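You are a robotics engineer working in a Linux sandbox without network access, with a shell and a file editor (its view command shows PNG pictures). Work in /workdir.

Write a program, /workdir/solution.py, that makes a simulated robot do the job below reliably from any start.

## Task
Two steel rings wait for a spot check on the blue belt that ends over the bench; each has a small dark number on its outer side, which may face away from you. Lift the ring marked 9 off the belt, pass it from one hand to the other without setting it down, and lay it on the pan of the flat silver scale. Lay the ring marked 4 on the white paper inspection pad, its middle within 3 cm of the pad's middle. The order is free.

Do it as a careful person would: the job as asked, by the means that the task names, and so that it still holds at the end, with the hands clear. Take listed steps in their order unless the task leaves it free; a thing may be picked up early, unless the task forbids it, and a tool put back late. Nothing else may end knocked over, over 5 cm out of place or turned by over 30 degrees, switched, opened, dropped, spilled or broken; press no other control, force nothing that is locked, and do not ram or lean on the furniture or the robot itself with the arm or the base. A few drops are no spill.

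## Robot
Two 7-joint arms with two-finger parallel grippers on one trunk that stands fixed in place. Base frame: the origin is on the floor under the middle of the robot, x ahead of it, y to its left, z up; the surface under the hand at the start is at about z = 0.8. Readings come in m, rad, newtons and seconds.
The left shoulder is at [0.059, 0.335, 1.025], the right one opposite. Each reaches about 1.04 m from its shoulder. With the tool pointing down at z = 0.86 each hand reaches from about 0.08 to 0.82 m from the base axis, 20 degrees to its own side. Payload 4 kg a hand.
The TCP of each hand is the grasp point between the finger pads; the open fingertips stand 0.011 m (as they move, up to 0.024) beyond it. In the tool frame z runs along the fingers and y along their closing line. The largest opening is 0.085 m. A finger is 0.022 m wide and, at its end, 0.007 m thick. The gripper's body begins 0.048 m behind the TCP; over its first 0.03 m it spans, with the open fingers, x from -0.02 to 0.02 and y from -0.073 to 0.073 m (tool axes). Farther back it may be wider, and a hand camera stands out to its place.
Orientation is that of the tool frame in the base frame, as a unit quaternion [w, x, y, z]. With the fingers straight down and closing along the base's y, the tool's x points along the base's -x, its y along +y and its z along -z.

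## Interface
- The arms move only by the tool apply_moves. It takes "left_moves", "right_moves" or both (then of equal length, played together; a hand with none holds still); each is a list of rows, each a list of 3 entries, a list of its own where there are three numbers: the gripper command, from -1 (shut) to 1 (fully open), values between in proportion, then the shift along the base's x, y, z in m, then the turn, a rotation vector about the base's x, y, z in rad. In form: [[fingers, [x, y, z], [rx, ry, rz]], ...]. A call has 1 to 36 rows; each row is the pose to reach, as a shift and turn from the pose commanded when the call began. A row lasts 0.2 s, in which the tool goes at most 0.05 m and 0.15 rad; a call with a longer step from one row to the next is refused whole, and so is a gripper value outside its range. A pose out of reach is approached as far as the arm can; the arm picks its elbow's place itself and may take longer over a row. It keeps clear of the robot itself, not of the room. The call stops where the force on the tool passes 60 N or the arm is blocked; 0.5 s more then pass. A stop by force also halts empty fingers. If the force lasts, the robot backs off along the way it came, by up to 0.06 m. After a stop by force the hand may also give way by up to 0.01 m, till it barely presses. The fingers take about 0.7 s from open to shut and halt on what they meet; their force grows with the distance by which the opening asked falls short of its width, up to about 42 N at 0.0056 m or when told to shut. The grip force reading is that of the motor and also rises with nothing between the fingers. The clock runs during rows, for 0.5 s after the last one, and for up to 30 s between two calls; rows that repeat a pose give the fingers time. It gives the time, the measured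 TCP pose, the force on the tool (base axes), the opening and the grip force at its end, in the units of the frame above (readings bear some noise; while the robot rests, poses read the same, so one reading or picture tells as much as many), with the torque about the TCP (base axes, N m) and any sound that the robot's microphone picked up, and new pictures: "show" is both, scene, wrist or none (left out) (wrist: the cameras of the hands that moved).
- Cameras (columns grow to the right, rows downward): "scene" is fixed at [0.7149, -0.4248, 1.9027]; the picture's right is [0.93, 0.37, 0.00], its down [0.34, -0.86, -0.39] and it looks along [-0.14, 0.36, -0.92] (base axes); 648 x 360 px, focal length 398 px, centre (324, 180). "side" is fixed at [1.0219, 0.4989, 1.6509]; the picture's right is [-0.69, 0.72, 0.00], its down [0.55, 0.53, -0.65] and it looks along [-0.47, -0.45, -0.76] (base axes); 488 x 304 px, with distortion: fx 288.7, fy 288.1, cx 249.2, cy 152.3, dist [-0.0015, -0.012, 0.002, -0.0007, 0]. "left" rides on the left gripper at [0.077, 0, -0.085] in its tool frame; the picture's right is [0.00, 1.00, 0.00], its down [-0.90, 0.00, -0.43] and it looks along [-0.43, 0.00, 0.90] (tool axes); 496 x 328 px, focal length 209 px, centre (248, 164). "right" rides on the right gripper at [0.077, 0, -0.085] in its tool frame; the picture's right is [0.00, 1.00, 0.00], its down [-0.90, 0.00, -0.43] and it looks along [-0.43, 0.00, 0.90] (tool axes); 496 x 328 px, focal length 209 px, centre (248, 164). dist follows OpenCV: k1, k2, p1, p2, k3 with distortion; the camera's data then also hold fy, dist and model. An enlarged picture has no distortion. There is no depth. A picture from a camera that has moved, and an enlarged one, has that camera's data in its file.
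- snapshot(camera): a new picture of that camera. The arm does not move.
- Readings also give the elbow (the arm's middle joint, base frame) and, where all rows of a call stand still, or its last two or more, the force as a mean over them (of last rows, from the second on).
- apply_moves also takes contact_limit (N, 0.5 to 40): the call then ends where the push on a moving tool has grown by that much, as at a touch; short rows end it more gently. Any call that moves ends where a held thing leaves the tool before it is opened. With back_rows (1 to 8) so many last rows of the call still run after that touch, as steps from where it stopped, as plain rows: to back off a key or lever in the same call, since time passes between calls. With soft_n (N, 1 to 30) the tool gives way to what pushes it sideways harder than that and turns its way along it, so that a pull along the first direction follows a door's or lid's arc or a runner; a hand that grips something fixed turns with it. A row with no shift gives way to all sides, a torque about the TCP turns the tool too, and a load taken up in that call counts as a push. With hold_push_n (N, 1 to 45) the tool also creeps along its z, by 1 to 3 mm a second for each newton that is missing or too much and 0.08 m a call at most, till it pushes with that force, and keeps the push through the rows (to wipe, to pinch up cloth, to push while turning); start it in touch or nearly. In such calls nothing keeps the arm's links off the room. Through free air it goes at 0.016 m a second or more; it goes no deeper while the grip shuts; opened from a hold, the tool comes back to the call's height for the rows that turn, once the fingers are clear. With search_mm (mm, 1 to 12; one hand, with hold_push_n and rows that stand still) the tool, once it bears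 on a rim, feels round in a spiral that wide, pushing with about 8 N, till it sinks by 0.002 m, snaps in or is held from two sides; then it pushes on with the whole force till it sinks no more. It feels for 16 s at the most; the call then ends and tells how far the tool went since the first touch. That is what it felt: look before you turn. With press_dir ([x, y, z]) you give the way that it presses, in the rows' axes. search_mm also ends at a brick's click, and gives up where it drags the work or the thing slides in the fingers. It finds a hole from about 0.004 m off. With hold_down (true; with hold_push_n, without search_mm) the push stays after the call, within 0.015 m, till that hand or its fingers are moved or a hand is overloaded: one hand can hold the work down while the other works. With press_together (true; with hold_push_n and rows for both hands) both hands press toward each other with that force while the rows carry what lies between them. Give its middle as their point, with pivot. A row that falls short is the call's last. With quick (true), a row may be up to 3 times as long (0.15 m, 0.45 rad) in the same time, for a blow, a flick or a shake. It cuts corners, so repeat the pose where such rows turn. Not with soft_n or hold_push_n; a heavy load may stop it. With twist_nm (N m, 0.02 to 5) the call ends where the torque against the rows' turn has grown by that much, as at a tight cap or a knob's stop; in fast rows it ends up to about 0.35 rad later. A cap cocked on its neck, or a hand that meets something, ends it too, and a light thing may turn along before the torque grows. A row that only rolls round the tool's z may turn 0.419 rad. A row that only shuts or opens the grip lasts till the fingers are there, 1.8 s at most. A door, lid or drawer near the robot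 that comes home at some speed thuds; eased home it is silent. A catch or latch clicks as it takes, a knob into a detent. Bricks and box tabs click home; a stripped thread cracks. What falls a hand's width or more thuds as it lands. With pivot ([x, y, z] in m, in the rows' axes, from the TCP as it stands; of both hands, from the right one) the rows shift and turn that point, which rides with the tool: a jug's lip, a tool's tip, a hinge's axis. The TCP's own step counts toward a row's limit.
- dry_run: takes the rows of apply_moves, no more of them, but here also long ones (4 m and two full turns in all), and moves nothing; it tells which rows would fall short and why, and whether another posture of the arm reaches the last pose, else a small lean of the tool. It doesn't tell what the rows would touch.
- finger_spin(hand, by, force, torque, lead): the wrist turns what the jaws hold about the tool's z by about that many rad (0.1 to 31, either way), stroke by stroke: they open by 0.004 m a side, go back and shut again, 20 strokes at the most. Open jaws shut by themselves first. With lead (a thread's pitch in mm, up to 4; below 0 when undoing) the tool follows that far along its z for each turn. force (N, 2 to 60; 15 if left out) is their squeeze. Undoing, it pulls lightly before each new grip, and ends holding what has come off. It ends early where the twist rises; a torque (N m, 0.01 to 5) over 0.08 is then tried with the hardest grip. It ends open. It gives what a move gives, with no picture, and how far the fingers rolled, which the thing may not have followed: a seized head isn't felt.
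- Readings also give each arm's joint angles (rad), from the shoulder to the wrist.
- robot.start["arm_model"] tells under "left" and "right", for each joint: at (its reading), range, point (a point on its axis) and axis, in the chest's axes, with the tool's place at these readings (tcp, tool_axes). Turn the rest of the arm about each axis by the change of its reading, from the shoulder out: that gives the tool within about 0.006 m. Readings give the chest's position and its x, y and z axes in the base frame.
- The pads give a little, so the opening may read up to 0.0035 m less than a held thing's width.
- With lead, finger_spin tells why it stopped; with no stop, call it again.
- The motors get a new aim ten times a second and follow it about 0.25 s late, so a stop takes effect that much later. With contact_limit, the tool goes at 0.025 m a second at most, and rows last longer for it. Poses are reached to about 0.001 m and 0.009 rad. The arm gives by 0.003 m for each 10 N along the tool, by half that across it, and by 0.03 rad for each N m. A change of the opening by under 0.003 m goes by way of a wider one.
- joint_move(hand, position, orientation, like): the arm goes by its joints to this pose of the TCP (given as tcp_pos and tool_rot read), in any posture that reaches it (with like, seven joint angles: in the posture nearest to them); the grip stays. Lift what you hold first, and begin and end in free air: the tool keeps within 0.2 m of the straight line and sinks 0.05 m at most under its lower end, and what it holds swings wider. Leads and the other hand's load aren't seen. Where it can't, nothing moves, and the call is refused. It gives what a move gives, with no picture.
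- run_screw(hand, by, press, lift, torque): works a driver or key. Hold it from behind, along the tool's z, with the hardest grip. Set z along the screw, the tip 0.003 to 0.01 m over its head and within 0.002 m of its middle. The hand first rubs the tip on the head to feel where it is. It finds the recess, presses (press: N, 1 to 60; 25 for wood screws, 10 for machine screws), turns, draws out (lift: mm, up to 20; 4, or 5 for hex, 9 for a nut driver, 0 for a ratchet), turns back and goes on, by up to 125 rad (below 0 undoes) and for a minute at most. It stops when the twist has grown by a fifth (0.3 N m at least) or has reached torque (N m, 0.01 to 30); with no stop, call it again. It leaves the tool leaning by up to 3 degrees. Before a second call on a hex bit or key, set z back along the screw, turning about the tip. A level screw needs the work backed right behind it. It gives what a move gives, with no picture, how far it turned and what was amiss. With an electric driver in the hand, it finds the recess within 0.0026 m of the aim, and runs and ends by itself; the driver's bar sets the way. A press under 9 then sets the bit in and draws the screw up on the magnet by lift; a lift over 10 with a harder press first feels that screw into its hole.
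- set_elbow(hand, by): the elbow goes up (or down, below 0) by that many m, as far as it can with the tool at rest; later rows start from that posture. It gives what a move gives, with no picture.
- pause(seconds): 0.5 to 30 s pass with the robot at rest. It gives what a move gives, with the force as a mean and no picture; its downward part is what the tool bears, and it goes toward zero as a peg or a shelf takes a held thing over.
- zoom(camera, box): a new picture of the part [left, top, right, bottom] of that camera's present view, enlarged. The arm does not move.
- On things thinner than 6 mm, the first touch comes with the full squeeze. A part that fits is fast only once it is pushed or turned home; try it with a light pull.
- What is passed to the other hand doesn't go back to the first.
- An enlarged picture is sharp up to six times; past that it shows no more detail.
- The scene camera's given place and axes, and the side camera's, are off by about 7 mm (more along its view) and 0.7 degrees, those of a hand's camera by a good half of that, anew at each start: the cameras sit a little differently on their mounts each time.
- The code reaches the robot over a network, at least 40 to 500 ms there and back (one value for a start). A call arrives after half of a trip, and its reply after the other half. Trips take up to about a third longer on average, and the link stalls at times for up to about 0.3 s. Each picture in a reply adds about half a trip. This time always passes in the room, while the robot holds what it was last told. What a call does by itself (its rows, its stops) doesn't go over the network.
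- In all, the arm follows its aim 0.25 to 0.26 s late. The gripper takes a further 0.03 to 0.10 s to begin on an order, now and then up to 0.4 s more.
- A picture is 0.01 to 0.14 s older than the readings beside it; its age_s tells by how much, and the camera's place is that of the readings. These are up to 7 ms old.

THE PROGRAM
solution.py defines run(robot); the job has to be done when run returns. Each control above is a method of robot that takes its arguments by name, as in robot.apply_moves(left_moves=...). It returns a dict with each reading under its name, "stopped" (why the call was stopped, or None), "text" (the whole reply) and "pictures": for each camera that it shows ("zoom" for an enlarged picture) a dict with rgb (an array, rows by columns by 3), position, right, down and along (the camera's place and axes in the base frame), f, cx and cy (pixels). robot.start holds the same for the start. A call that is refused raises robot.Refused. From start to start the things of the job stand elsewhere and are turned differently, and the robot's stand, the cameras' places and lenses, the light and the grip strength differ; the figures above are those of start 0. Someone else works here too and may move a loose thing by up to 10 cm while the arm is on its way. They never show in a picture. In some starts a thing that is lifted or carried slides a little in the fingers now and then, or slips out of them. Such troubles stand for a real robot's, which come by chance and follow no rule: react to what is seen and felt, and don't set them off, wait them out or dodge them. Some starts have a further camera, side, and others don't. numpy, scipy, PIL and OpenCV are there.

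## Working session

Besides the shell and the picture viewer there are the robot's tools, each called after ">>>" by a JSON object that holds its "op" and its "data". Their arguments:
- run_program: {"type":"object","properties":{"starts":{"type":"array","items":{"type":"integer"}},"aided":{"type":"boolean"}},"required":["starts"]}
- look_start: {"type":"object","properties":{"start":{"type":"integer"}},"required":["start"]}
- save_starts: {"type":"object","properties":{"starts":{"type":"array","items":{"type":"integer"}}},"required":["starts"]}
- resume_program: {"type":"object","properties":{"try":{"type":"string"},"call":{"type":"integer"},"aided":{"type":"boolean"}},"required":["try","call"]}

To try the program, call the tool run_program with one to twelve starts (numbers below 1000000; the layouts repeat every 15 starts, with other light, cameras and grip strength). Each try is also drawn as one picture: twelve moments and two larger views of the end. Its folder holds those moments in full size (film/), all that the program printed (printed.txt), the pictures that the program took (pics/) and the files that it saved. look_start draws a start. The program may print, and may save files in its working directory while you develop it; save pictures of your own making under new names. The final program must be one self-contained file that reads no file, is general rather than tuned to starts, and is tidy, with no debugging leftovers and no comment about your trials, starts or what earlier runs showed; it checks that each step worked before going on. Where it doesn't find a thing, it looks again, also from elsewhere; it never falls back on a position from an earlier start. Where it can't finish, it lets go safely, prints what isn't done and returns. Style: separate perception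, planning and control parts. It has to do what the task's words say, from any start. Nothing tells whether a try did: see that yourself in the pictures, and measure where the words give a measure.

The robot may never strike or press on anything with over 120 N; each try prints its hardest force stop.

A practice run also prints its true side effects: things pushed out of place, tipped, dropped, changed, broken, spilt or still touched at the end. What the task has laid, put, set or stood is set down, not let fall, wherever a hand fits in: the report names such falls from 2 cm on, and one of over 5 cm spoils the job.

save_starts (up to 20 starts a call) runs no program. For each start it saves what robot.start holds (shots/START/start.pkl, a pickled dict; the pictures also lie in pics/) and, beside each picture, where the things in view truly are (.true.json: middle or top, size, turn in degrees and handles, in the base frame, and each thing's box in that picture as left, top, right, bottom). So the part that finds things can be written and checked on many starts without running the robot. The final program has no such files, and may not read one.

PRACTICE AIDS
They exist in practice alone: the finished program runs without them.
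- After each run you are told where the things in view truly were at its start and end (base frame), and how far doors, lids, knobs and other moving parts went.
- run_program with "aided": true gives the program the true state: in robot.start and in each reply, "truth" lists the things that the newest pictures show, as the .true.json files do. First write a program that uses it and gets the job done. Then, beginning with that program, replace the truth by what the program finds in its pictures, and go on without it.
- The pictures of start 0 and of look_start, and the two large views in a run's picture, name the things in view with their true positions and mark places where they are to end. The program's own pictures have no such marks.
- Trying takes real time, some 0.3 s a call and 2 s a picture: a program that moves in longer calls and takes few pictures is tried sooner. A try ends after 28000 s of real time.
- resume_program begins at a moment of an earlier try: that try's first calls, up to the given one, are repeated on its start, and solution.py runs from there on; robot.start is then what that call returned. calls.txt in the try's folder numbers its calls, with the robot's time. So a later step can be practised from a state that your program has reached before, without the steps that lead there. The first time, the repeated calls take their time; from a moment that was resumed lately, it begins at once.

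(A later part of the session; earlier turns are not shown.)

View /tmp/m0.png

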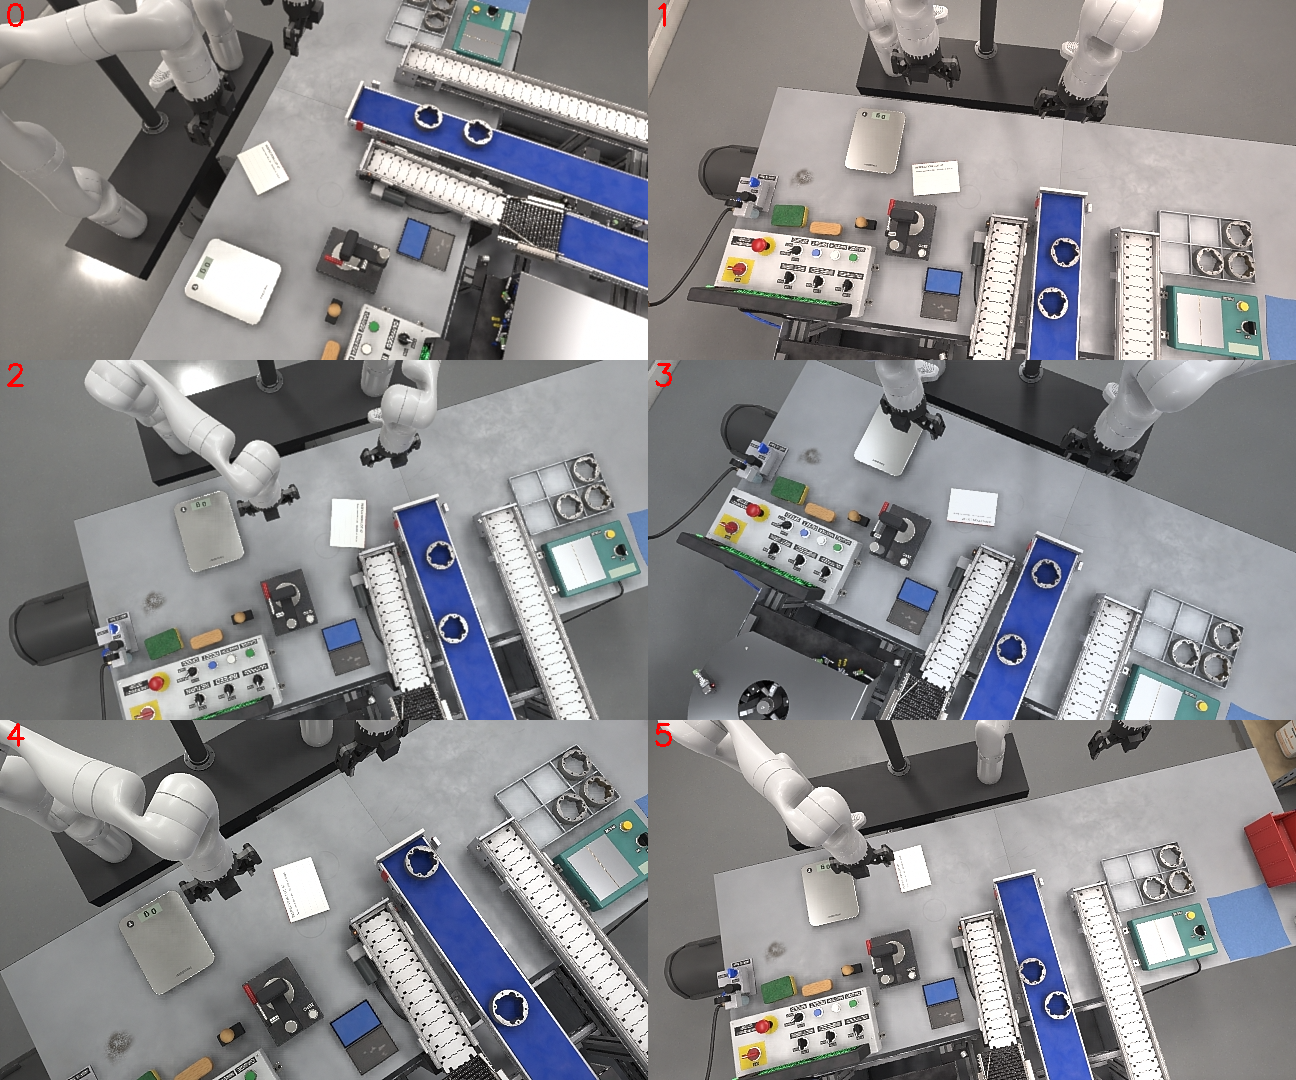

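View /tmp/m1.png

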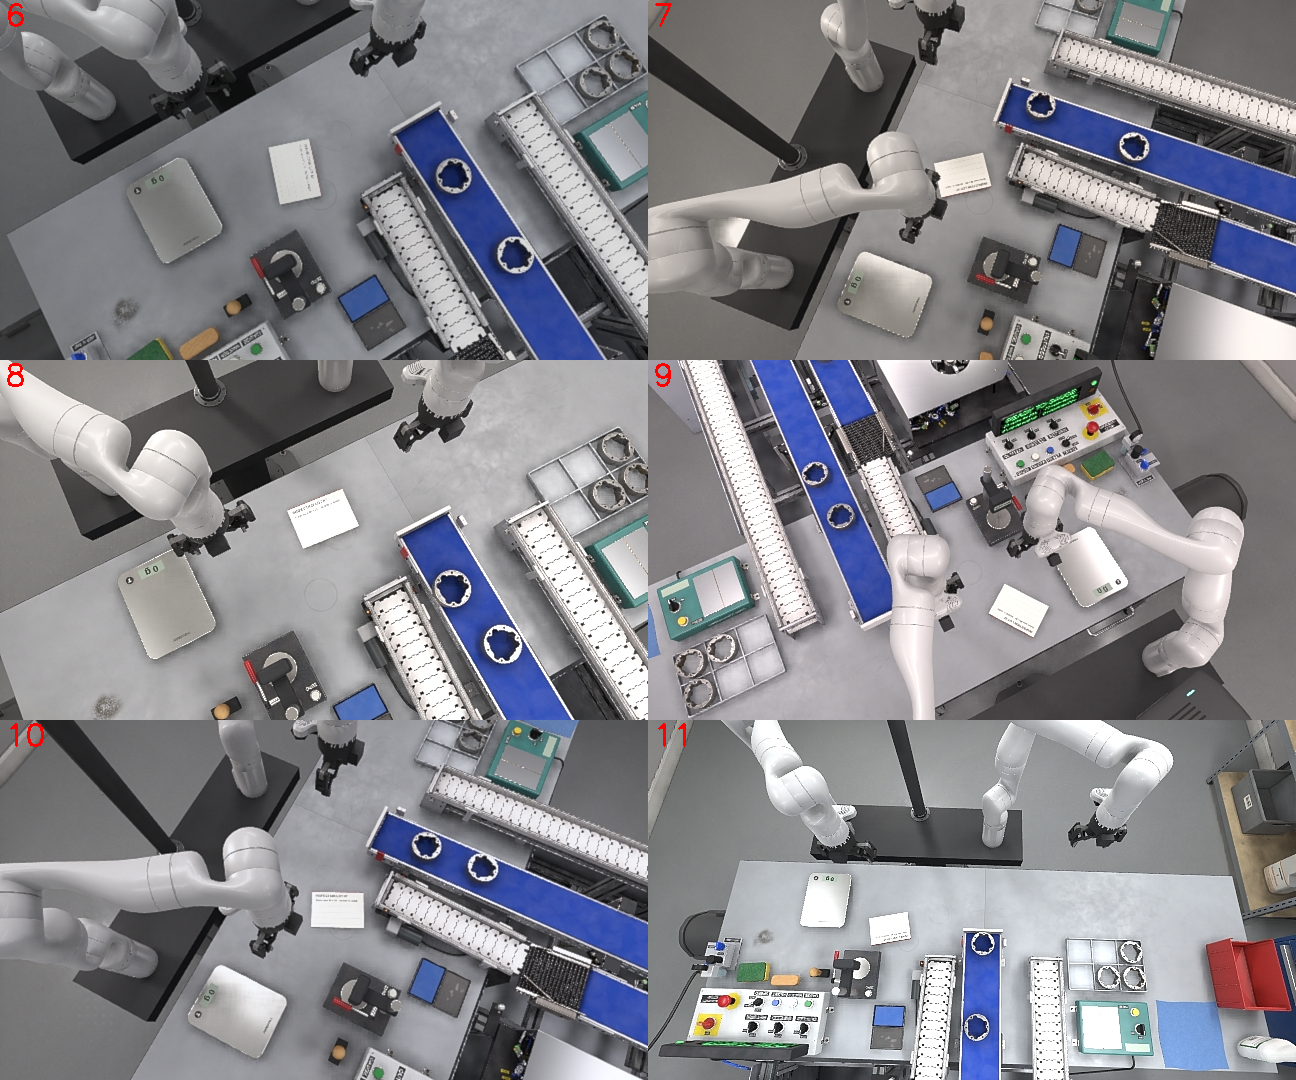

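View /tmp/m2.png

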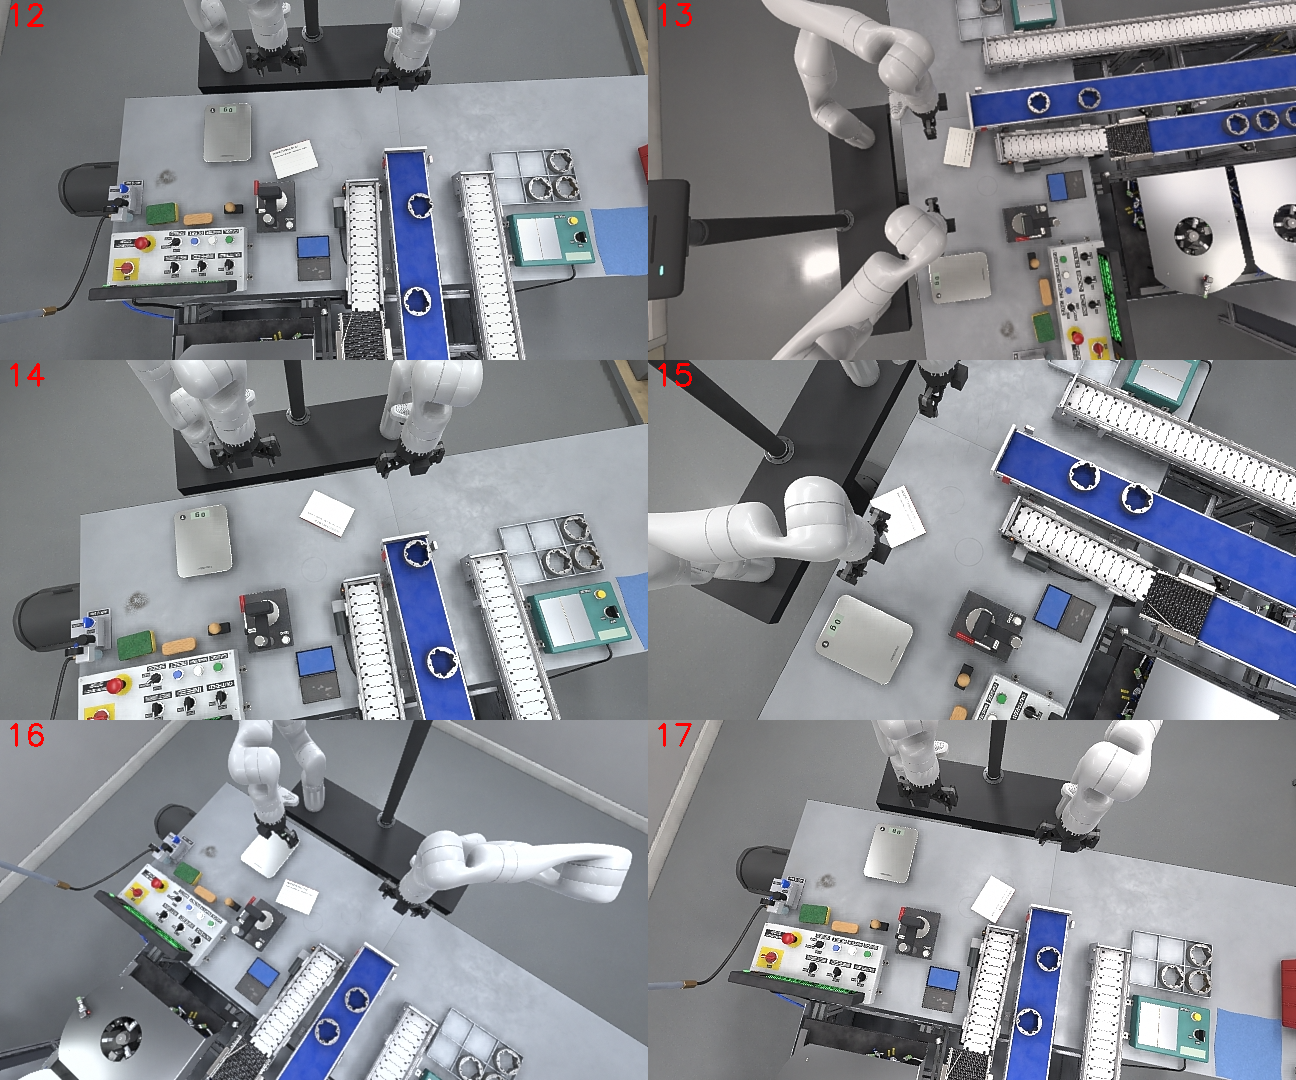

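```bash
mkdir -p /workdir/dev; cd /workdir; cat > dev/base.py <<'E'
import numpy as np, cv2, pickle, time
from scipy.spatial.transform import Rotation as Rot
np.set_printoptions(precision=4,suppress=True,linewidth=200)
DOWN=np.diag([-1.,1,-1])
def rz(a): return Rot.from_rotvec([0,0,np.radians(a)]).as_matrix()
def ry(a): return Rot.from_rotvec([0,np.radians(a),0]).as_matrix()
def rx(a): return Rot.from_rotvec([np.radians(a),0,0]).as_matrix()
class X:
    def __init__(s,robot):
        s.r=robot; s.st=dict(robot.start); s.g={'left':1.,'right':1.}; s.n=0
    def pose(s,h):
        q=s.st[h+'_tool_rot']
        return np.array(s.st[h+'_tcp_pos']),Rot.from_quat([q[1],q[2],q[3],q[0]]).as_matrix()
    def rows(s,h,p,R,g,step=0.04,rot=0.12):
        p0,R0=s.pose(h); d=np.array(p)-p0; w=Rot.from_matrix(R@R0.T).as_rotvec()
        n=int(max(1,np.ceil(np.linalg.norm(d)/step),np.ceil(np.linalg.norm(w)/rot)))
        return [[g,(d*k/n).tolist(),(w*k/n).tolist()] for k in range(1,n+1)]
    def move(s,h,p=None,R=None,g=None,step=0.04,rot=0.12,hold=0,**kw):
        p0,R0=s.pose(h)
        if p is None:p=p0
        if R is None:R=R0
        if g is not None: s.g[h]=g
        rows=s.rows(h,p,R,s.g[h],step,rot)
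        rows+= [rows[-1]]*hold
        r=s.r.apply_moves(**{h+'_moves':rows[:36]},**kw); s.st.update(r)
        p1,R1=s.pose(h)
        print('move',h,np.array(p),'err',p1-p,'rot',round(Rot.from_matrix(R1@R.T).magnitude(),4),'stop',r['stopped'],'q',r[h+'_joint angles'],'F',r[h+'_force'],'M',r[h+'_moment'],'w',r[h+'_width'],r[h+'_grasp_force'],'t',r['time'])
        if len(rows)>36 and not r['stopped']: return s.move(h,p,R,g,step,rot,hold,**kw)
        return r
    def dry(s,h,p,R):
        p0,R0=s.pose(h); d=np.array(p)-p0; w=Rot.from_matrix(R@R0.T).as_rotvec()
        return s.r.dry_run(**{h+'_moves':[[s.g[h],d.tolist(),w.tolist()]]})
    def snap(s,c):
        r=s.r.snapshot(camera=c); return r['pictures'][c]
    def zoom(s,c,pic,P,half):
        u,v=proj(pic,P); H,W=pic['rgb'].shape[:2]
        hw=half; hh=half*H/W
        u=np.clip(u,hw,W-hw); v=np.clip(v,hh,H-hh)
        r=s.r.zoom(camera=c,box=[int(u-hw),int(v-hh),int(u+hw),int(v+hh)])
        return r['pictures']['zoom']
def proj(pic,P):
    d=np.array(P)-pic['position']; z=d@pic['along']
    return pic['cx']+pic['f']*(d@pic['right'])/z, pic['cy']+pic['f']*(d@pic['down'])/z
E
cat > dev/e1.py <<'E'
def run(robot):
    x=X(robot)
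    print([k for k in robot.start], dir(robot))
    rings=sorted([t for t in robot.start['truth'] if t['name']=='steel ring'],key=lambda t:t['centre'][0])
    print(robot.start['truth'])
    sc=robot.start['pictures']['scene']
    for t in rings:
        z=x.zoom('scene',sc,t['centre'],54); print({k:(v if k!='rgb' else v.shape) for k,v in z.items()})
        z=x.zoom('side',robot.start['pictures']['side'],t['centre'],40); print({k:(v if k!='rgb' else v.shape) for k,v in z.items()})
    for X_ in (0.8,0.85,0.9,0.95,1.0,1.05):
        for tilt in (0,15,30,45,60):
            r=x.dry('left',[X_,0.33,0.9],ry(-tilt)@DOWN)
            print(X_,tilt,r['text'][:300].replace('\n',' | '))
    print(r)
    c=np.array(rings[0]['centre'])
    x.move('left',c+[0,0,0.10],DOWN)
    p=x.snap('left'); z=x.zoom('left',p,c,83); print({k:(v if k!='rgb' else v.shape) for k,v in z.items()})
    x.move('left',c+[-0.08,0,0.07],ry(-30)@DOWN)
    p=x.snap('left'); z=x.zoom('left',p,c,83)
    x.move('left',[0.5,0.15,1.05],DOWN)
    x.move('right',[0.5,-0.12,1.0],rz(90)@ry(-70)@DOWN)
    p=x.snap('right')
    x.move('left',[0.5,0.15,1.05],rz(-90)@DOWN)
    p=x.snap('right')
    x.snap('scene')
E
cat dev/base.py dev/e1.py > solution.py
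```

```text
(no output)
```

>>> {"op": "run_program", "data": {"starts": [1], "aided": true}}

```text
start 1: the program ran to its end; ended at 26 s after 46 calls; force stops 0; side effects: none; picture: runs/002_start1/film.png
truly, at the start (base frame, m): steel ring middle [0.824, 0.277, 0.893], turned 160.0 degrees; bench scale pan top [0.408, -0.32, 0.818], turned -90.0 degrees; steel ring middle [0.686, 0.303, 0.893], turned 140.0 degrees; inspection pad middle [0.493, -0.103, 0.804], turned 103.0 degrees; height gauge lever middle [0.648, -0.193, 0.938], turned to -0.0 degrees (shut 0.0, open 60.0); bench scale middle [0.39, -0.32, 0.809], turned -90.0 degrees; gauge platen middle [0.65, -0.15, 0.838], slid to -0.0 (shut 0.0, open 0.055)
truly, at the end (base frame, m): steel ring middle [0.824, 0.277, 0.893], turned 160.0 degrees; bench scale pan top [0.411, -0.313, 0.818], turned -90.0 degrees; steel ring middle [0.686, 0.303, 0.893], turned 140.0 degrees; inspection pad middle [0.493, -0.103, 0.804], turned 103.0 degrees; height gauge lever middle [0.648, -0.193, 0.938], turned to -0.0 degrees (shut 0.0, open 60.0); gauge platen middle [0.65, -0.15, 0.838], slid to -0.0 (shut 0.0, open 0.055); height gauge middle [0.67, -0.15, 0.905], turned -90.0 degrees; bench scale middle [0.393, -0.312, 0.809], turned -90.0 degrees; height gauge zero button middle [0.735, -0.105, 0.839], slid to -0.0 (shut 0.0, open 0.004); rubber stamp middle [0.67, -0.295, 0.839], turned -90.0 degrees; gauge start button middle [0.775, -0.295, 0.864], slid to -0.0 (shut 0.0, open 0.004); mastering button middle [0.775, -0.35, 0.864], slid to -0.0 (shut 0.0, open 0.004); nail brush middle [0.7, -0.41, 0.817], turned -88.0 degrees; ink pad middle [0.845, -0.03, 0.808],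 turned -90.0 degrees; outfeed belt switch middle [0.853, -0.295, 0.87], turned to 0.0 degrees (shut 0.0, open 60.0); reset button middle [0.775, -0.405, 0.864], slid to -0.0 (shut 0.0, open 0.004)
truly, parts that move: height gauge lever turns from 0 (shut) to 60 (open) degrees: -0 at the start, -0 to -0 on the way, -0 at the end; gauge platen slides from 0 (shut) to 55 (open) mm: -0 at the start, -0 to -0 on the way, -0 at the end; ramp roller turns from 0 (shut) to 360 (open) degrees: 0 at the start, 0 to 0 on the way, 0 at the end; ramp roller turns from 0 (shut) to 360 (open) degrees: 0 at the start, 0 to 0 on the way, 0 at the end; ramp roller turns from 0 (shut) to 360 (open) degrees: 0 at the start, 0 to 0 on the way, 0 at the end; ramp roller turns from 0 (shut) to 360 (open) degrees: 0 at the start, 0 to 0 on the way, 0 at the end; height gauge zero button slides from 0 (shut) to 4 (open) mm: -0 at the start, -0 to -0 on the way, -0 at the end; ramp roller turns from 0 (shut) to 360 (open) degrees: 0 at the start, 0 to 0 on the way, 0 at the end
5 60 every row is in reach
{'stopped': None, 'text': 'every row is in reach', 'every row is in reach': '', 'truth': [{'name': 'steel ring', 'centre': [0.824, 0.277, 0.893], 'size': [0.08, 0.08, 0.026], 'yaw': 160.0, 'tilt': 0, 'foot_top_z': [0.88, 0.906]}, {'name': 'bench scale pan', 'top': [0.408, -0.32, 0.818], 'size': [0.146, 0.14], 'yaw': -90.0}, {'name': 'steel ring', 'centre': [0.686, 0.303, 0.893], 'size': [0.08, 0.08, 0.026], 'yaw': 140.0, 'tilt': 0, 'foot_top_z': [0.88, 0.906]}, {'name': 'inspection pad', 'centre': [0.493, -0.103, 0.804], 'size': [0.148, 0.105, 0.009], 'yaw': 103.0, 'tilt': 0, 'foot_top_z': [0.8, 0.809]}, {'name': 'height gauge lever', 'centre': [0.648, -0.193, 0.938], 'handles': [[0.625, -0.194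, 0.938]], 'moves': 'turns', 'axis': [0.0, 1.0, 0.0], 'pivot': [0.7, -0.192, 0.938], 'now': -0.0, 'shut_open': [0.0, 60.0]}, {'name': 'bench scale', 'centre': [0.39, -0.32, 0.809], 'size': [0.17, 0.22, 0.018], 'yaw': -90.0, 'tilt': 0, 'foot_top_z': [0.8, 0.818]}, {'name': 'gauge platen', 'centre': [0.65, -0.15, 0.838], 'moves': 'slides', 'axis': [0.0, 0.0, 1.0], 'now': -0.0, 'shut_open': [0.0, 0.055]}], 'pictures': {}}
move left [0.686 0.303 0.993] err [ 0.0001 -0.0019 -0.0007] rot 0.0049 stop None q [-0.152, 0.909, -0.637, 0.726, 0.487, 1.613, 2.889] F [-0.1, 0.2, 0.3] M [0.07, -0.04, -0.06] w 0.0849 0.1 t 9.7
{'position': array([0.609 , 0.3027, 1.077 ]), 'right': array([0.0015, 1.    , 0.001 ]), 'down': array([ 0.9017, -0.0019,  0.4324]), 'along': array([ 0.4324,  0.0003, -0.9017]), 'f': 622.4, 'cx': 248.0, 'cy': 196.8, 'age_s': 0.02, 'rgb': (328, 496, 3)}
move left [0.606 0.303 0.963] err [-0.0001  0.0014  0.0007] rot 0.0117 stop None q [-0.557, 0.487, -0.874, 1.862, 0.916, 0.574, 2.281] F [-0.3, 0.0, 1.3] M [-0.01, -0.04, -0.02] w 0.0849 0.0 t 12.1
move left [0.5  0.15 1.05] err [-0.0006 -0.0001  0.0016] rot 0.0087 stop None q [-0.168, 0.588, -1.014, 1.304, 0.494, 1.513, 2.351] F [0.0, 0.5, 0.0] M [0.0, 0.04, 0.0] w 0.0849 0.1 t 14.5
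move right [ 0.5  -0.12  1.  ] err [-0.0157 -0.0021  0.0234] rot 0.2391 stop stopped in row 15 (right hand): the arm was blocked (upper arm on something outside); the commanded pose is now the measured one q [-0.267, 1.99, -2.92, 1.963, 1.543, 1.841, 3.077] F [-0.1, -0.8, -0.1] M [0.01, 0.01, 0.0] w 0.0851 0.1 t 22.4
move left [0.5  0.15 1.05] err [-0.0014 -0.0006 -0.0016] rot 0.3382 stop None q [-0.194, 1.136, -1.991, 1.319, 1.208, 2.051, 3.063] F [0.5, 0.3, -0.3] M [-0.01, -0.01, 0.0] w 0.0849 0.1 t 25.8
```

```bash
cd /workdir; ls runs/002_start1 runs/002_start1/pics; head -c 6000 runs/002_start1/printed.txt | tail -c 4300; echo; head -20 runs/002_start1/calls.txt
```

```text
runs/002_start1:
calls.txt
film
film.png
pics
printed.txt
solution.py

runs/002_start1/pics:
000_left.json
000_left.png
000_right.json
000_right.png
000_scene.json
000_scene.png
000_side.json
000_side.png
001_zoom.json
001_zoom.png
002_zoom.json
002_zoom.png
003_zoom.json
003_zoom.png
004_zoom.json
004_zoom.png
037_left.json
037_left.png
038_zoom.json
038_zoom.png
041_left.json
041_left.png
042_zoom.json
042_zoom.png
046_right.json
046_right.png
048_right.json
048_right.png
049_scene.json
049_scene.png
'name': 'gauge platen', 'centre': [0.65, -0.15, 0.838], 'moves': 'slides', 'axis': [0.0, 0.0, 1.0], 'now': -0.0, 'shut_open': [0.0, 0.055]}]
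{'position': array([0.7747, 0.0542, 1.8895]), 'right': array([-0.1236,  0.9923,  0.    ]), 'down': array([ 0.9547,  0.119 , -0.2729]), 'along': array([-0.2708, -0.0337, -0.9621]), 'f': 2068.7, 'cx': -222.0, 'cy': -276.0, 'age_s': 0.081, 'rgb': (360, 648, 3)}
{'position': array([1.3075, 0.5802, 1.8069]), 'right': array([-0.557 ,  0.8305,  0.    ]), 'down': array([ 0.5619,  0.3768, -0.7364]), 'along': array([-0.6116, -0.4102, -0.6765]), 'f': 2562.4, 'cx': -23.4, 'cy': -350.7, 'age_s': 0.07, 'rgb': (308, 488, 3)}
{'position': array([0.7747, 0.0542, 1.8895]), 'right': array([-0.1236,  0.9923,  0.    ]), 'down': array([ 0.9547,  0.119 , -0.2729]), 'along': array([-0.2708, -0.0337, -0.9621]), 'f': 2068.7, 'cx': -150.0, 'cy': -582.0, 'age_s': 0.073, 'rgb': (360, 648, 3)}
{'position': array([1.3075, 0.5802, 1.8069]), 'right': array([-0.557 ,  0.8305,  0.    ]), 'down': array([ 0.5619,  0.3768, -0.7364]), 'along': array([-0.6116, -0.4102, -0.6765]), 'f': 2565.1, 'cx': 202.2, 'cy': -552.7, 'age_s': 0.088, 'rgb': (308, 488, 3)}
0.8 0 left hand would fall short: row 1 (row 1: joint 7 at its end (1 is at the shoulder); short by 0.046 m and 0.0 rad; no clear posture reaches the last pose from here; it does with the tool turned by [0.0, -0.262, 0.0] rad about the base axes)
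0.8 15 every row is in reach
0.8 30 every row is in reach
0.8 45 every row is in reach
0.8 60 every row is in reach
0.85 0 left hand would fall short: row 1 (row 1: joint 7 at its end (1 is at the shoulder); short by 0.116 m and 0.0 rad; no clear posture reaches the last pose from here; it does with the tool turned by [0.0, -0.524, 0.0] rad about the base axes)
0.85 15 every row is in reach
0.85 30 every row is in reach
0.85 45 every row is in reach
0.85 60 every row is in reach
0.9 0 left hand would fall short: row 1 (row 1: joint 4, 7 at its end (1 is at the shoulder); short by 0.179 m and 0.0 rad; no clear posture reaches the last pose from here)
0.9 15 left hand would fall short: row 1 (row 1: joint 7 at its end (1 is at the shoulder); short by 0.079 m and 0.035 rad; no clear posture reaches the last pose from here; it does with the tool turned by [0.349, -0.367, 0.087] rad about the base axes)
0.9 30 every row is in reach
0.9 45 every row is in reach
0.9 60 every row is in reach
0.95 0 left hand would fall short: row 1 (row 1: joint 4, 7 at its end (1 is at the shoulder); short by 0.242 m and 0.0 rad; no clear posture reaches the last pose from here)
0.95 15 left hand would fall short: row 1 (row 1: joint 7 at its end (1 is at the shoulder); short by 0.156 m and 0.052 rad; no clear posture reaches the last pose from here; it does with the tool turned by [0.0, -0.524, 0.0] rad about the base axes)
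0.95 30 left hand would fall short: row 1 (row 1: joint 7 at its end (1 is at the shoulder); short by 0.031 m and 0.017 rad; no clear posture reaches the last pose from here; it does with the tool turned by [0.0, -0.262, 0.0] rad about the base axes)
0.95 45 every row is in reach
0.95 60 every row is in reach
1.0 0 left hand would fall short: row 1 (row 1: joint 4, 7 at its end (1 is at the shoulder); short by 0.305 m and 0.0 rad; no clear posture reaches the last pose from here)
1.0 15 left hand would fall short: row 1 (row 1: joint 4, 7 at its end (1 is at the shoulder); short by 0.225 m and 0.087 rad; no clear posture reaches the last pose from here)
1.0 30 left hand would fall short: row 1 (row 1: joint 7 at its end (1 is at the shoulder); short by 0.117 m and 0.087 rad; no clear posture reaches the last pose from here; it does with the tool turned by [0.0, -0.524, 0.0] rad about the base axes)
1.0 45 every row is in reach
1.0 60 every row is in reach
1.05 0 left hand would fall short: row 1 (row 1: joint 4, 7 at its end (1 is at the shoulder); short by 0.363 m and 0.0 rad; no clear posture reaches the last pose from here)
1.05 15 left hand would fall short: row 1 (row 1: joint 4, 7 at its end (1 is at the shoulder); short by 0.294 m and 0.105 rad; no clear posture reaches the last pose from here)
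1.05 30 left hand would fall short: row 1 (row 1: joint 7 at its end (1 is at the shoulder); short by 0.199 m and 0.14 rad; no clea
1 0.1 s zoom
2 0.4 s zoom
3 0.7 s zoom
4 1.0 s zoom
5 1.3 s dry_run
6 1.5 s dry_run
7 1.7 s dry_run
8 1.9 s dry_run
9 2.1 s dry_run
10 2.3 s dry_run
11 2.5 s dry_run
12 2.7 s dry_run
13 2.9 s dry_run
14 3.1 s dry_run
15 3.3 s dry_run
16 3.5 s dry_run
17 3.6 s dry_run
18 3.9 s dry_run
19 4.1 s dry_run
20 4.3 s dry_run
```

View /workdir/runs/002_start1/film.png

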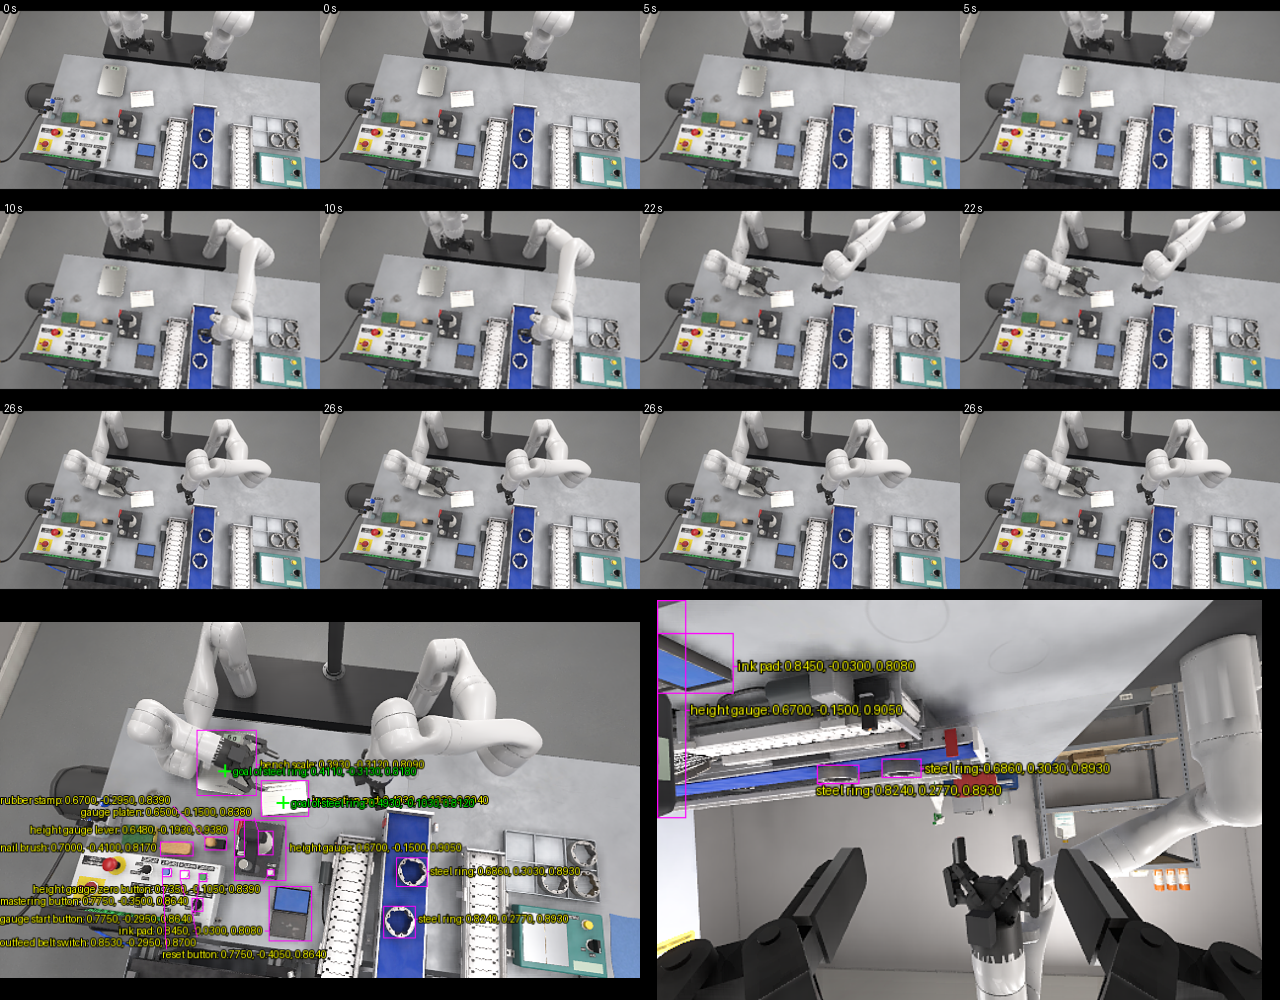

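```bash
cd /workdir; cat > dev/mont.py <<'E'
import sys,cv2,numpy as np,os
def mont(files,out,cols=2,w=None,label=True):
    ims=[cv2.imread(f) if isinstance(f,str) else f for f in files]
    if w: ims=[cv2.resize(i,(w,int(i.shape[0]*w/i.shape[1])),interpolation=cv2.INTER_AREA) for i in ims]
    W=max(i.shape[1] for i in ims);H=max(i.shape[0] for i in ims)
    rows=(len(ims)+cols-1)//cols
    M=np.zeros((rows*H,cols*W,3),np.uint8)
    for k,i in enumerate(ims):
        if i.ndim==2: i=cv2.cvtColor(i,cv2.COLOR_GRAY2BGR)
        i=i.copy()
        if label and isinstance(files[k],str): cv2.putText(i,os.path.basename(files[k])[:-4],(3,12),0,0.45,(0,0,255),1)
        M[k//cols*H:k//cols*H+i.shape[0],k%cols*W:k%cols*W+i.shape[1]]=i
    cv2.imwrite(out,M)
if __name__=='__main__':
    mont(sys.argv[3:],'/tmp/m.png',int(sys.argv[1]),int(sys.argv[2]) or None)
E
cd runs/002_start1/pics; python3 ../../../dev/mont.py 2 0 001_zoom.png 002_zoom.png 037_left.png 038_zoom.png 041_left.png 042_zoom.png
```

```text
(no output)
```

View /tmp/m.png

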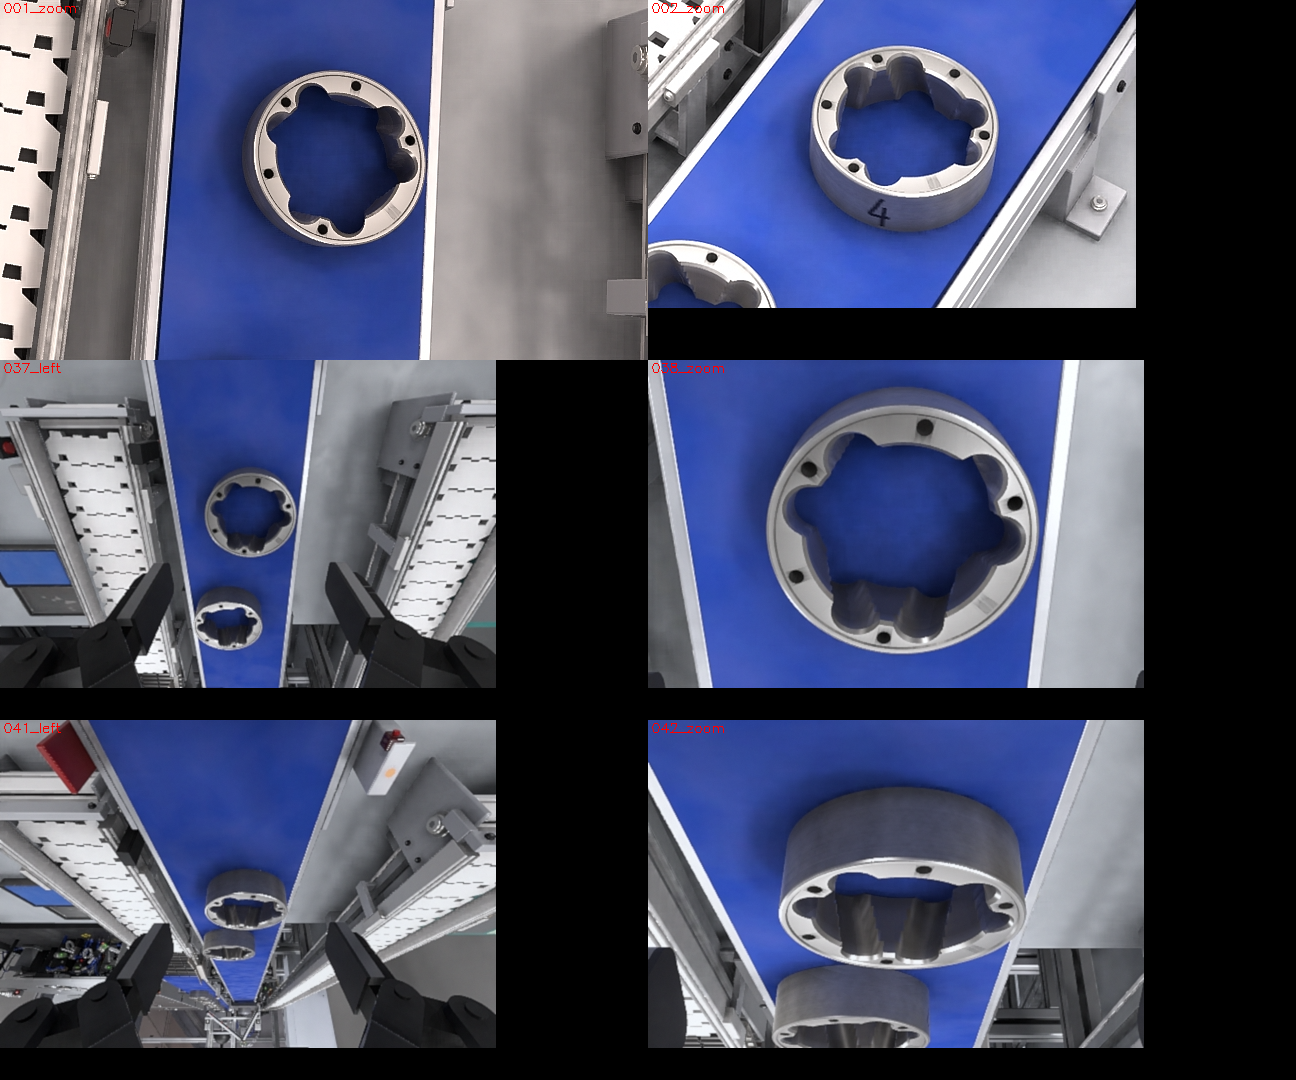

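```bash
cd /workdir; cat > dev/kin.py <<'E'
import numpy as np
from scipy.spatial.transform import Rotation as Rot
def rotm(axis,a):
    x,y,z=axis; K=np.array([[0,-z,y],[z,0,-x],[-y,x,0]])
    return np.eye(3)+np.sin(a)*K+(1-np.cos(a))*K@K
class Kin:
    def __init__(s,start,h):
        m=start['arm_model'][h]; c=np.array(start['chest position']); A=np.array(start['chest axes']).T
        s.q0=np.array(m['at']); s.lim=np.array(m['range']); s.pt=np.array(m['point'])@A.T+c
        s.ax=np.array(m['axis'])@A.T; s.ax/=np.linalg.norm(s.ax,axis=1)[:,None]
        s.tcp=A@np.array(m['tcp'])+c; s.R=A@np.array(m['tool_axes']).T
    def fk(s,q):
        R=np.eye(3);t=np.zeros(3);P=[];Ax=[]
        for i in range(7):
            P.append(R@s.pt[i]+t);Ax.append(R@s.ax[i])
            Ri=rotm(s.ax[i],q[i]-s.q0[i]); t=t+R@(s.pt[i]-Ri@s.pt[i]); R=R@Ri
        return R@s.tcp+t,R@s.R,np.array(P),np.array(Ax)
    def ik(s,p,R,q,it=80,margin=0.08):
        q=np.array(q,float)
        for k in range(it):
            p1,R1,P,Ax=s.fk(q)
            e=np.r_[p-p1,0.3*Rot.from_matrix(R@R1.T).as_rotvec()]
            J=np.vstack([np.cross(Ax,p1-P).T,0.3*Ax.T])
            Ji=J.T@np.linalg.inv(J@J.T+1e-4*np.eye(6))
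            up=np.zeros(7); up[:3]=np.cross(Ax[:3],P[3]-P[:3])[:,2]
            mid=s.lim.mean(1); half=(s.lim[:,1]-s.lim[:,0])/2; u=(q-mid)/half
            g=1.5*up-0.3*u**7
            dq=Ji@e+((np.eye(7)-Ji@J)@g*0.4 if k<it-10 else 0)
            dq*=min(1,0.3/np.abs(dq).max()+1e-12)
            q=np.clip(q+dq,s.lim[:,0]+margin,s.lim[:,1]-margin)
        p1,R1,P,Ax=s.fk(q)
        return q,np.linalg.norm(p-p1)+0.3*Rot.from_matrix(R@R1.T).magnitude(),P
def tool(heading,tilt,roll=0):
    """tool pointing `tilt` from straight down toward `heading`; roll 0 = camera on top / far side"""
    return (Rot.from_euler('z',heading,degrees=True)*Rot.from_euler('y',-tilt,degrees=True)).as_matrix()@np.diag([1.,-1,-1])@Rot.from_euler('z',roll,degrees=True).as_matrix()
E
cat > /tmp/k1.py <<'E'
import sys; sys.path.insert(0,'/workdir/dev')
from kin import *; import pickle
np.set_printoptions(precision=2,suppress=True,linewidth=200)
s=pickle.load(open('/workdir/shots/0/start.pkl','rb'))
L=Kin(s,'left');Rr=Kin(s,'right')
print(L.fk([-0.557, 0.487, -0.874, 1.862, 0.916, 0.574, 2.281])[:2])
seed=[0,0.6,0,1.4,0,0.6,0]
for x in (0.557,0.62,0.7,0.85,1.02,1.05):
    for hd in (0,-20,-40):
        for t in (45,55):
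            q,e,P=L.ik(np.array([x,0.29,0.9]),tool(hd,t),seed)
            print(x,hd,t,q,round(e,4),P[3])
print('pad')
for p in ([0.366,-0.03,0.83],[0.493,-0.103,0.83],[0.452,0.226,0.83],[0.37,0.2,0.83]):
    for hd in (-30,-45,-60,-90):
        q,e,P=L.ik(np.array(p),tool(hd,55),seed); print(p,hd,q,round(e,4),P[3])
E
python3 /tmp/k1.py
```

```text
(array([0.61, 0.3 , 0.96]), array([[-0.86, -0.01,  0.51],
       [-0.01,  1.  ,  0.  ],
       [-0.51, -0.  , -0.86]]))
0.557 0 45 [ 0.24  0.4   0.13  2.37 -0.13 -0.41 -0.  ] 0.0 [0.22 0.3  1.41]
0.557 0 55 [ 0.16  0.52  0.01  2.45 -0.17 -0.84  0.02] 0.0457 [0.27 0.3  1.39]
0.557 -20 45 [-0.45  0.46 -0.42  2.31  0.47 -0.35 -0.02] 0.0 [0.23 0.42 1.4 ]
0.557 -20 55 [-0.3   0.54 -0.15  2.45  0.54 -0.78 -0.02] 0.0 [0.26 0.4  1.39]
0.557 -40 45 [-0.99  0.76 -1.02  2.14 -0.09  0.03  1.07] 0.0 [0.21 0.57 1.33]
0.557 -40 55 [-0.91  0.73 -0.74  2.23  1.19 -0.4  -0.12] 0.0 [0.22 0.55 1.34]
0.62 0 45 [ 0.21  0.49  0.13  2.17 -0.08 -0.3  -0.03] 0.0 [0.25 0.29 1.4 ]
0.62 0 55 [ 0.17  0.56  0.06  2.31 -0.13 -0.69  0.  ] 0.0 [0.28 0.3  1.38]
0.62 -20 45 [-0.46  0.56 -0.48  2.12  0.4  -0.22  0.06] 0.0 [0.26 0.43 1.38]
0.62 -20 55 [-0.25  0.59 -0.14  2.25  0.58 -0.66 -0.12] 0.0 [0.28 0.39 1.38]
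0.62 -40 45 [-0.83  0.77 -0.87  1.95 -0.45  0.14  1.4 ] 0.0 [0.25 0.55 1.33]
0.62 -40 55 [-1.    0.98 -1.07  2.04  0.48 -0.05  0.66] 0.0 [0.24 0.63 1.26]
0.7 0 45 [ 0.18  0.6   0.12  1.91 -0.04 -0.15 -0.06] 0.0 [0.29 0.29 1.37]
0.7 0 55 [ 0.15  0.64  0.07  2.05 -0.11 -0.51  0.01] 0.0 [0.31 0.3  1.36]
0.7 -20 45 [-0.44  0.69 -0.53  1.85  0.12 -0.06  0.37] 0.0 [0.3  0.45 1.35]
0.7 -20 55 [-0.26  0.68 -0.19  1.99  0.66 -0.49 -0.23] 0.0 [0.31 0.4  1.35]
0.7 -40 45 [-0.52  0.76 -0.5   1.69 -0.84  0.37  1.67] 0.0 [0.31 0.48 1.33]
0.7 -40 55 [-0.85  1.03 -1.    1.77 -0.22  0.09  1.33] 0.0 [0.29 0.6  1.25]
0.85 0 45 [ 0.1   0.85  0.07  1.34  0.04  0.17 -0.12] 0.0 [0.38 0.3  1.3 ]
0.85 0 55 [ 0.13  0.85  0.1   1.51 -0.07 -0.18 -0.03] 0.0 [0.38 0.3  1.3 ]
0.85 -20 45 [-0.18  0.9  -0.24  1.27 -0.46  0.29  0.85] 0.0 [0.38 0.4  1.29]
0.85 -20 55 [-0.41  0.98 -0.6   1.43  0.18 -0.03  0.43] 0.0 [0.38 0.47 1.26]
0.85 -40 45 [-0.21  0.98 -0.12  1.05 -0.78  0.71  1.38] 0.0 [0.4  0.41 1.26]
0.85 -40 55 [-0.32  1.   -0.25  1.19 -1.07  0.61  1.76] 0.0 [0.39 0.45 1.25]
1.02 0 45 [ 0.07  1.39  0.37  0.11 -0.32  0.9  -0.06] 0.0405 [0.47 0.31 1.1 ]
1.02 0 55 [ 0.07  1.27  0.07  0.54  0.    0.38 -0.09] 0.0 [0.46 0.31 1.15]
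1.02 -20 45 [-0.07  1.55  0.19  0.11 -0.47  1.15  0.37] 0.3417 [0.48 0.36 1.03]
1.02 -20 55 [-0.08  1.36 -0.13  0.33 -0.45  0.61  0.72] 0.0 [0.47 0.37 1.11]
1.02 -40 45 [-0.06  1.72 -0.18  0.11 -0.4   1.96  0.49] 0.8572 [0.48 0.36 0.96]
1.02 -40 55 [-0.14  1.58 -0.25  0.11 -0.49  1.26  0.92] 0.3467 [0.48 0.39 1.02]
1.05 0 45 [-0.01  1.55  0.53  0.11 -0.42  1.16 -0.2 ] 0.4144 [0.48 0.34 1.03]
1.05 0 55 [ 0.06  1.46  0.31  0.11 -0.26  0.65 -0.07] 0.0308 [0.48 0.31 1.07]
1.05 -20 45 [-0.07  1.55  0.22  0.11 -0.48  1.26  0.3 ] 0.4245 [0.48 0.36 1.03]
1.05 -20 55 [-0.06  1.57  0.03  0.11 -0.45  0.89  0.52] 0.2711 [0.48 0.36 1.02]
1.05 -40 45 [-0.04  1.78 -0.17  0.11 -0.39  1.96  0.42] 0.9486 [0.47 0.35 0.94]
1.05 -40 55 [-0.05  1.74 -0.35  0.11 -0.4   1.96  0.58] 0.9145 [0.47 0.36 0.96]
pad
[0.366, -0.03, 0.83] -30 [ 1.2   0.8  -0.01  2.45 -0.63 -1.1  -0.11] 0.0503 [0.17 0.05 1.32]
[0.366, -0.03, 0.83] -45 [ 0.9   0.81 -0.07  2.45 -0.17 -1.24  0.  ] 0.1281 [0.25 0.09 1.31]
[0.366, -0.03, 0.83] -60 [ 0.6   0.81 -0.08  2.45  0.31 -1.17  0.16] 0.1073 [0.31 0.16 1.32]
[0.366, -0.03, 0.83] -90 [ 0.12  0.82 -0.29  2.26  1.27 -0.74 -0.01] 0.0 [0.37 0.3  1.31]
[0.493, -0.103, 0.83] -30 [ 1.    0.81  0.05  2.11 -0.5  -0.75  0.09] 0.0 [0.23 0.08 1.31]
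[0.493, -0.103, 0.83] -45 [ 0.79  0.8   0.01  2.16  0.01 -0.78 -0.01] 0.0 [0.28 0.12 1.32]
[0.493, -0.103, 0.83] -60 [ 0.58  0.81 -0.04  2.11  0.51 -0.75 -0.1 ] 0.0 [0.32 0.17 1.31]
[0.493, -0.103, 0.83] -90 [-0.16  1.18 -0.95  1.76 -0.47  0.18  1.81] 0.0 [0.44 0.4  1.19]
[0.452, 0.226, 0.83] -30 [-0.26  0.82 -0.16  2.45  0.48 -1.29  0.38] 0.2629 [0.36 0.41 1.31]
[0.452, 0.226, 0.83] -45 [-0.42  0.81 -0.1   2.45  0.96 -1.03  0.3 ] 0.107 [0.34 0.46 1.32]
[0.452, 0.226, 0.83] -60 [-0.81  0.89 -0.54  2.37  1.39 -0.56  0.13] 0.0 [0.28 0.57 1.29]
[0.452, 0.226, 0.83] -90 [-0.58  0.88 -0.31  1.95 -0.85  0.93  2.63] 0.0 [0.33 0.51 1.29]
[0.37, 0.2, 0.83] -30 [-0.2   1.21 -0.41  2.45  0.23 -1.96  0.77] 0.4715 [0.44 0.42 1.18]
[0.37, 0.2, 0.83] -45 [-0.56  0.8  -0.24  2.45  0.8  -1.13  0.64] 0.3564 [0.31 0.49 1.32]
[0.37, 0.2, 0.83] -60 [-0.57  0.82 -0.14  2.45  1.25 -0.92  0.42] 0.1624 [0.32 0.5  1.31]
[0.37, 0.2, 0.83] -90 [-0.78  0.9  -0.55  2.23 -0.83  0.65  2.71] 0.0 [0.29 0.56 1.29]
```

```bash
cd /workdir; cat >> dev/base.py <<'E'
def quat(R):
    q=Rot.from_matrix(R).as_quat(); return [q[3],q[0],q[1],q[2]]
def jgo(x,h,p,R,seed=None):
    K=Kin(x.r.start,h) if not hasattr(x,'K'+h) else getattr(x,'K'+h); setattr(x,'K'+h,K)
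    best=None
    for sd in ([seed] if seed is not None else [])+[x.st[h+'_joint angles'],[0,0.6,0,1.4,0,0.6,0]]:
        q,e,P=K.ik(np.array(p),R,sd)
        if best is None or e<best[1]-1e-3: best=(q,e,P)
    q,e,P=best
    if e>0.003 or P[3][2]<1.05: print('no ik',p,e,P[3]); return False
    try:
        r=x.r.joint_move(hand=h,position=list(map(float,p)),orientation=list(map(float,quat(R))),like=q.tolist())
    except x.r.Refused as ex:
        print('refused',ex); return False
    x.st.update(r); p1,R1=x.pose(h)
    print('jgo',h,np.array(p),'err',p1-p,'rot',round(Rot.from_matrix(R1@R.T).magnitude(),4),'stop',r['stopped'],'q',r[h+'_joint angles'],'want',q.round(2),'t',r['time'])
    return True
CAM=np.array([0.077,0,-0.085]); LOOK=np.array([-0.43,0,0.903])
def camgo(x,h,target,heading,down_from_vertical,dist,roll=0):
    R=tool(heading,down_from_vertical+25.4)
    p=np.array(target)-R@LOOK*dist-R@CAM
    return jgo(x,h,p,R)
E
cat > dev/e2.py <<'E'
def run(robot):
    x=X(robot)
    rings=sorted([t for t in robot.start['truth'] if t['name']=='steel ring'],key=lambda t:t['centre'][0])
    c=np.array(rings[0]['centre']); c2=np.array(rings[1]['centre'])
    jgo(x,'left',[0.45,0.25,1.1],tool(-90,0))
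    for hd,el,d in ((-30,10,0.25),(-70,45,0.28),(-10,40,0.25),(60,45,0.28)):
        if camgo(x,'left',c,hd,el,d):
            p=x.snap('left'); x.zoom('left',p,c,110); x.zoom('left',p,c+[0,0,0.013],62)
    jgo(x,'right',[0.45,-0.15,1.15],tool(90,0))
    jgo(x,'left',[0.5,0.2,1.05],tool(-90,0))
    camgo(x,'right',[0.5,0.2,1.15],90,75,0.42)
    for hd in (-90,0,90):
        if jgo(x,'left',[0.5,0.2,1.05],tool(hd,0)):
            p=x.snap('right'); x.zoom('right',p,[0.5,0.2,1.15],110)
            pickle.dump((x.pose('left')),open(f'pose{hd}.pkl','wb'))
    x.move('left',g=-0.3,hold=4)
    x.zoom('right',p,[0.5,0.2,1.15],110)
E
cat dev/kin.py dev/base.py dev/e2.py > solution.py
```

```text
(no output)
```

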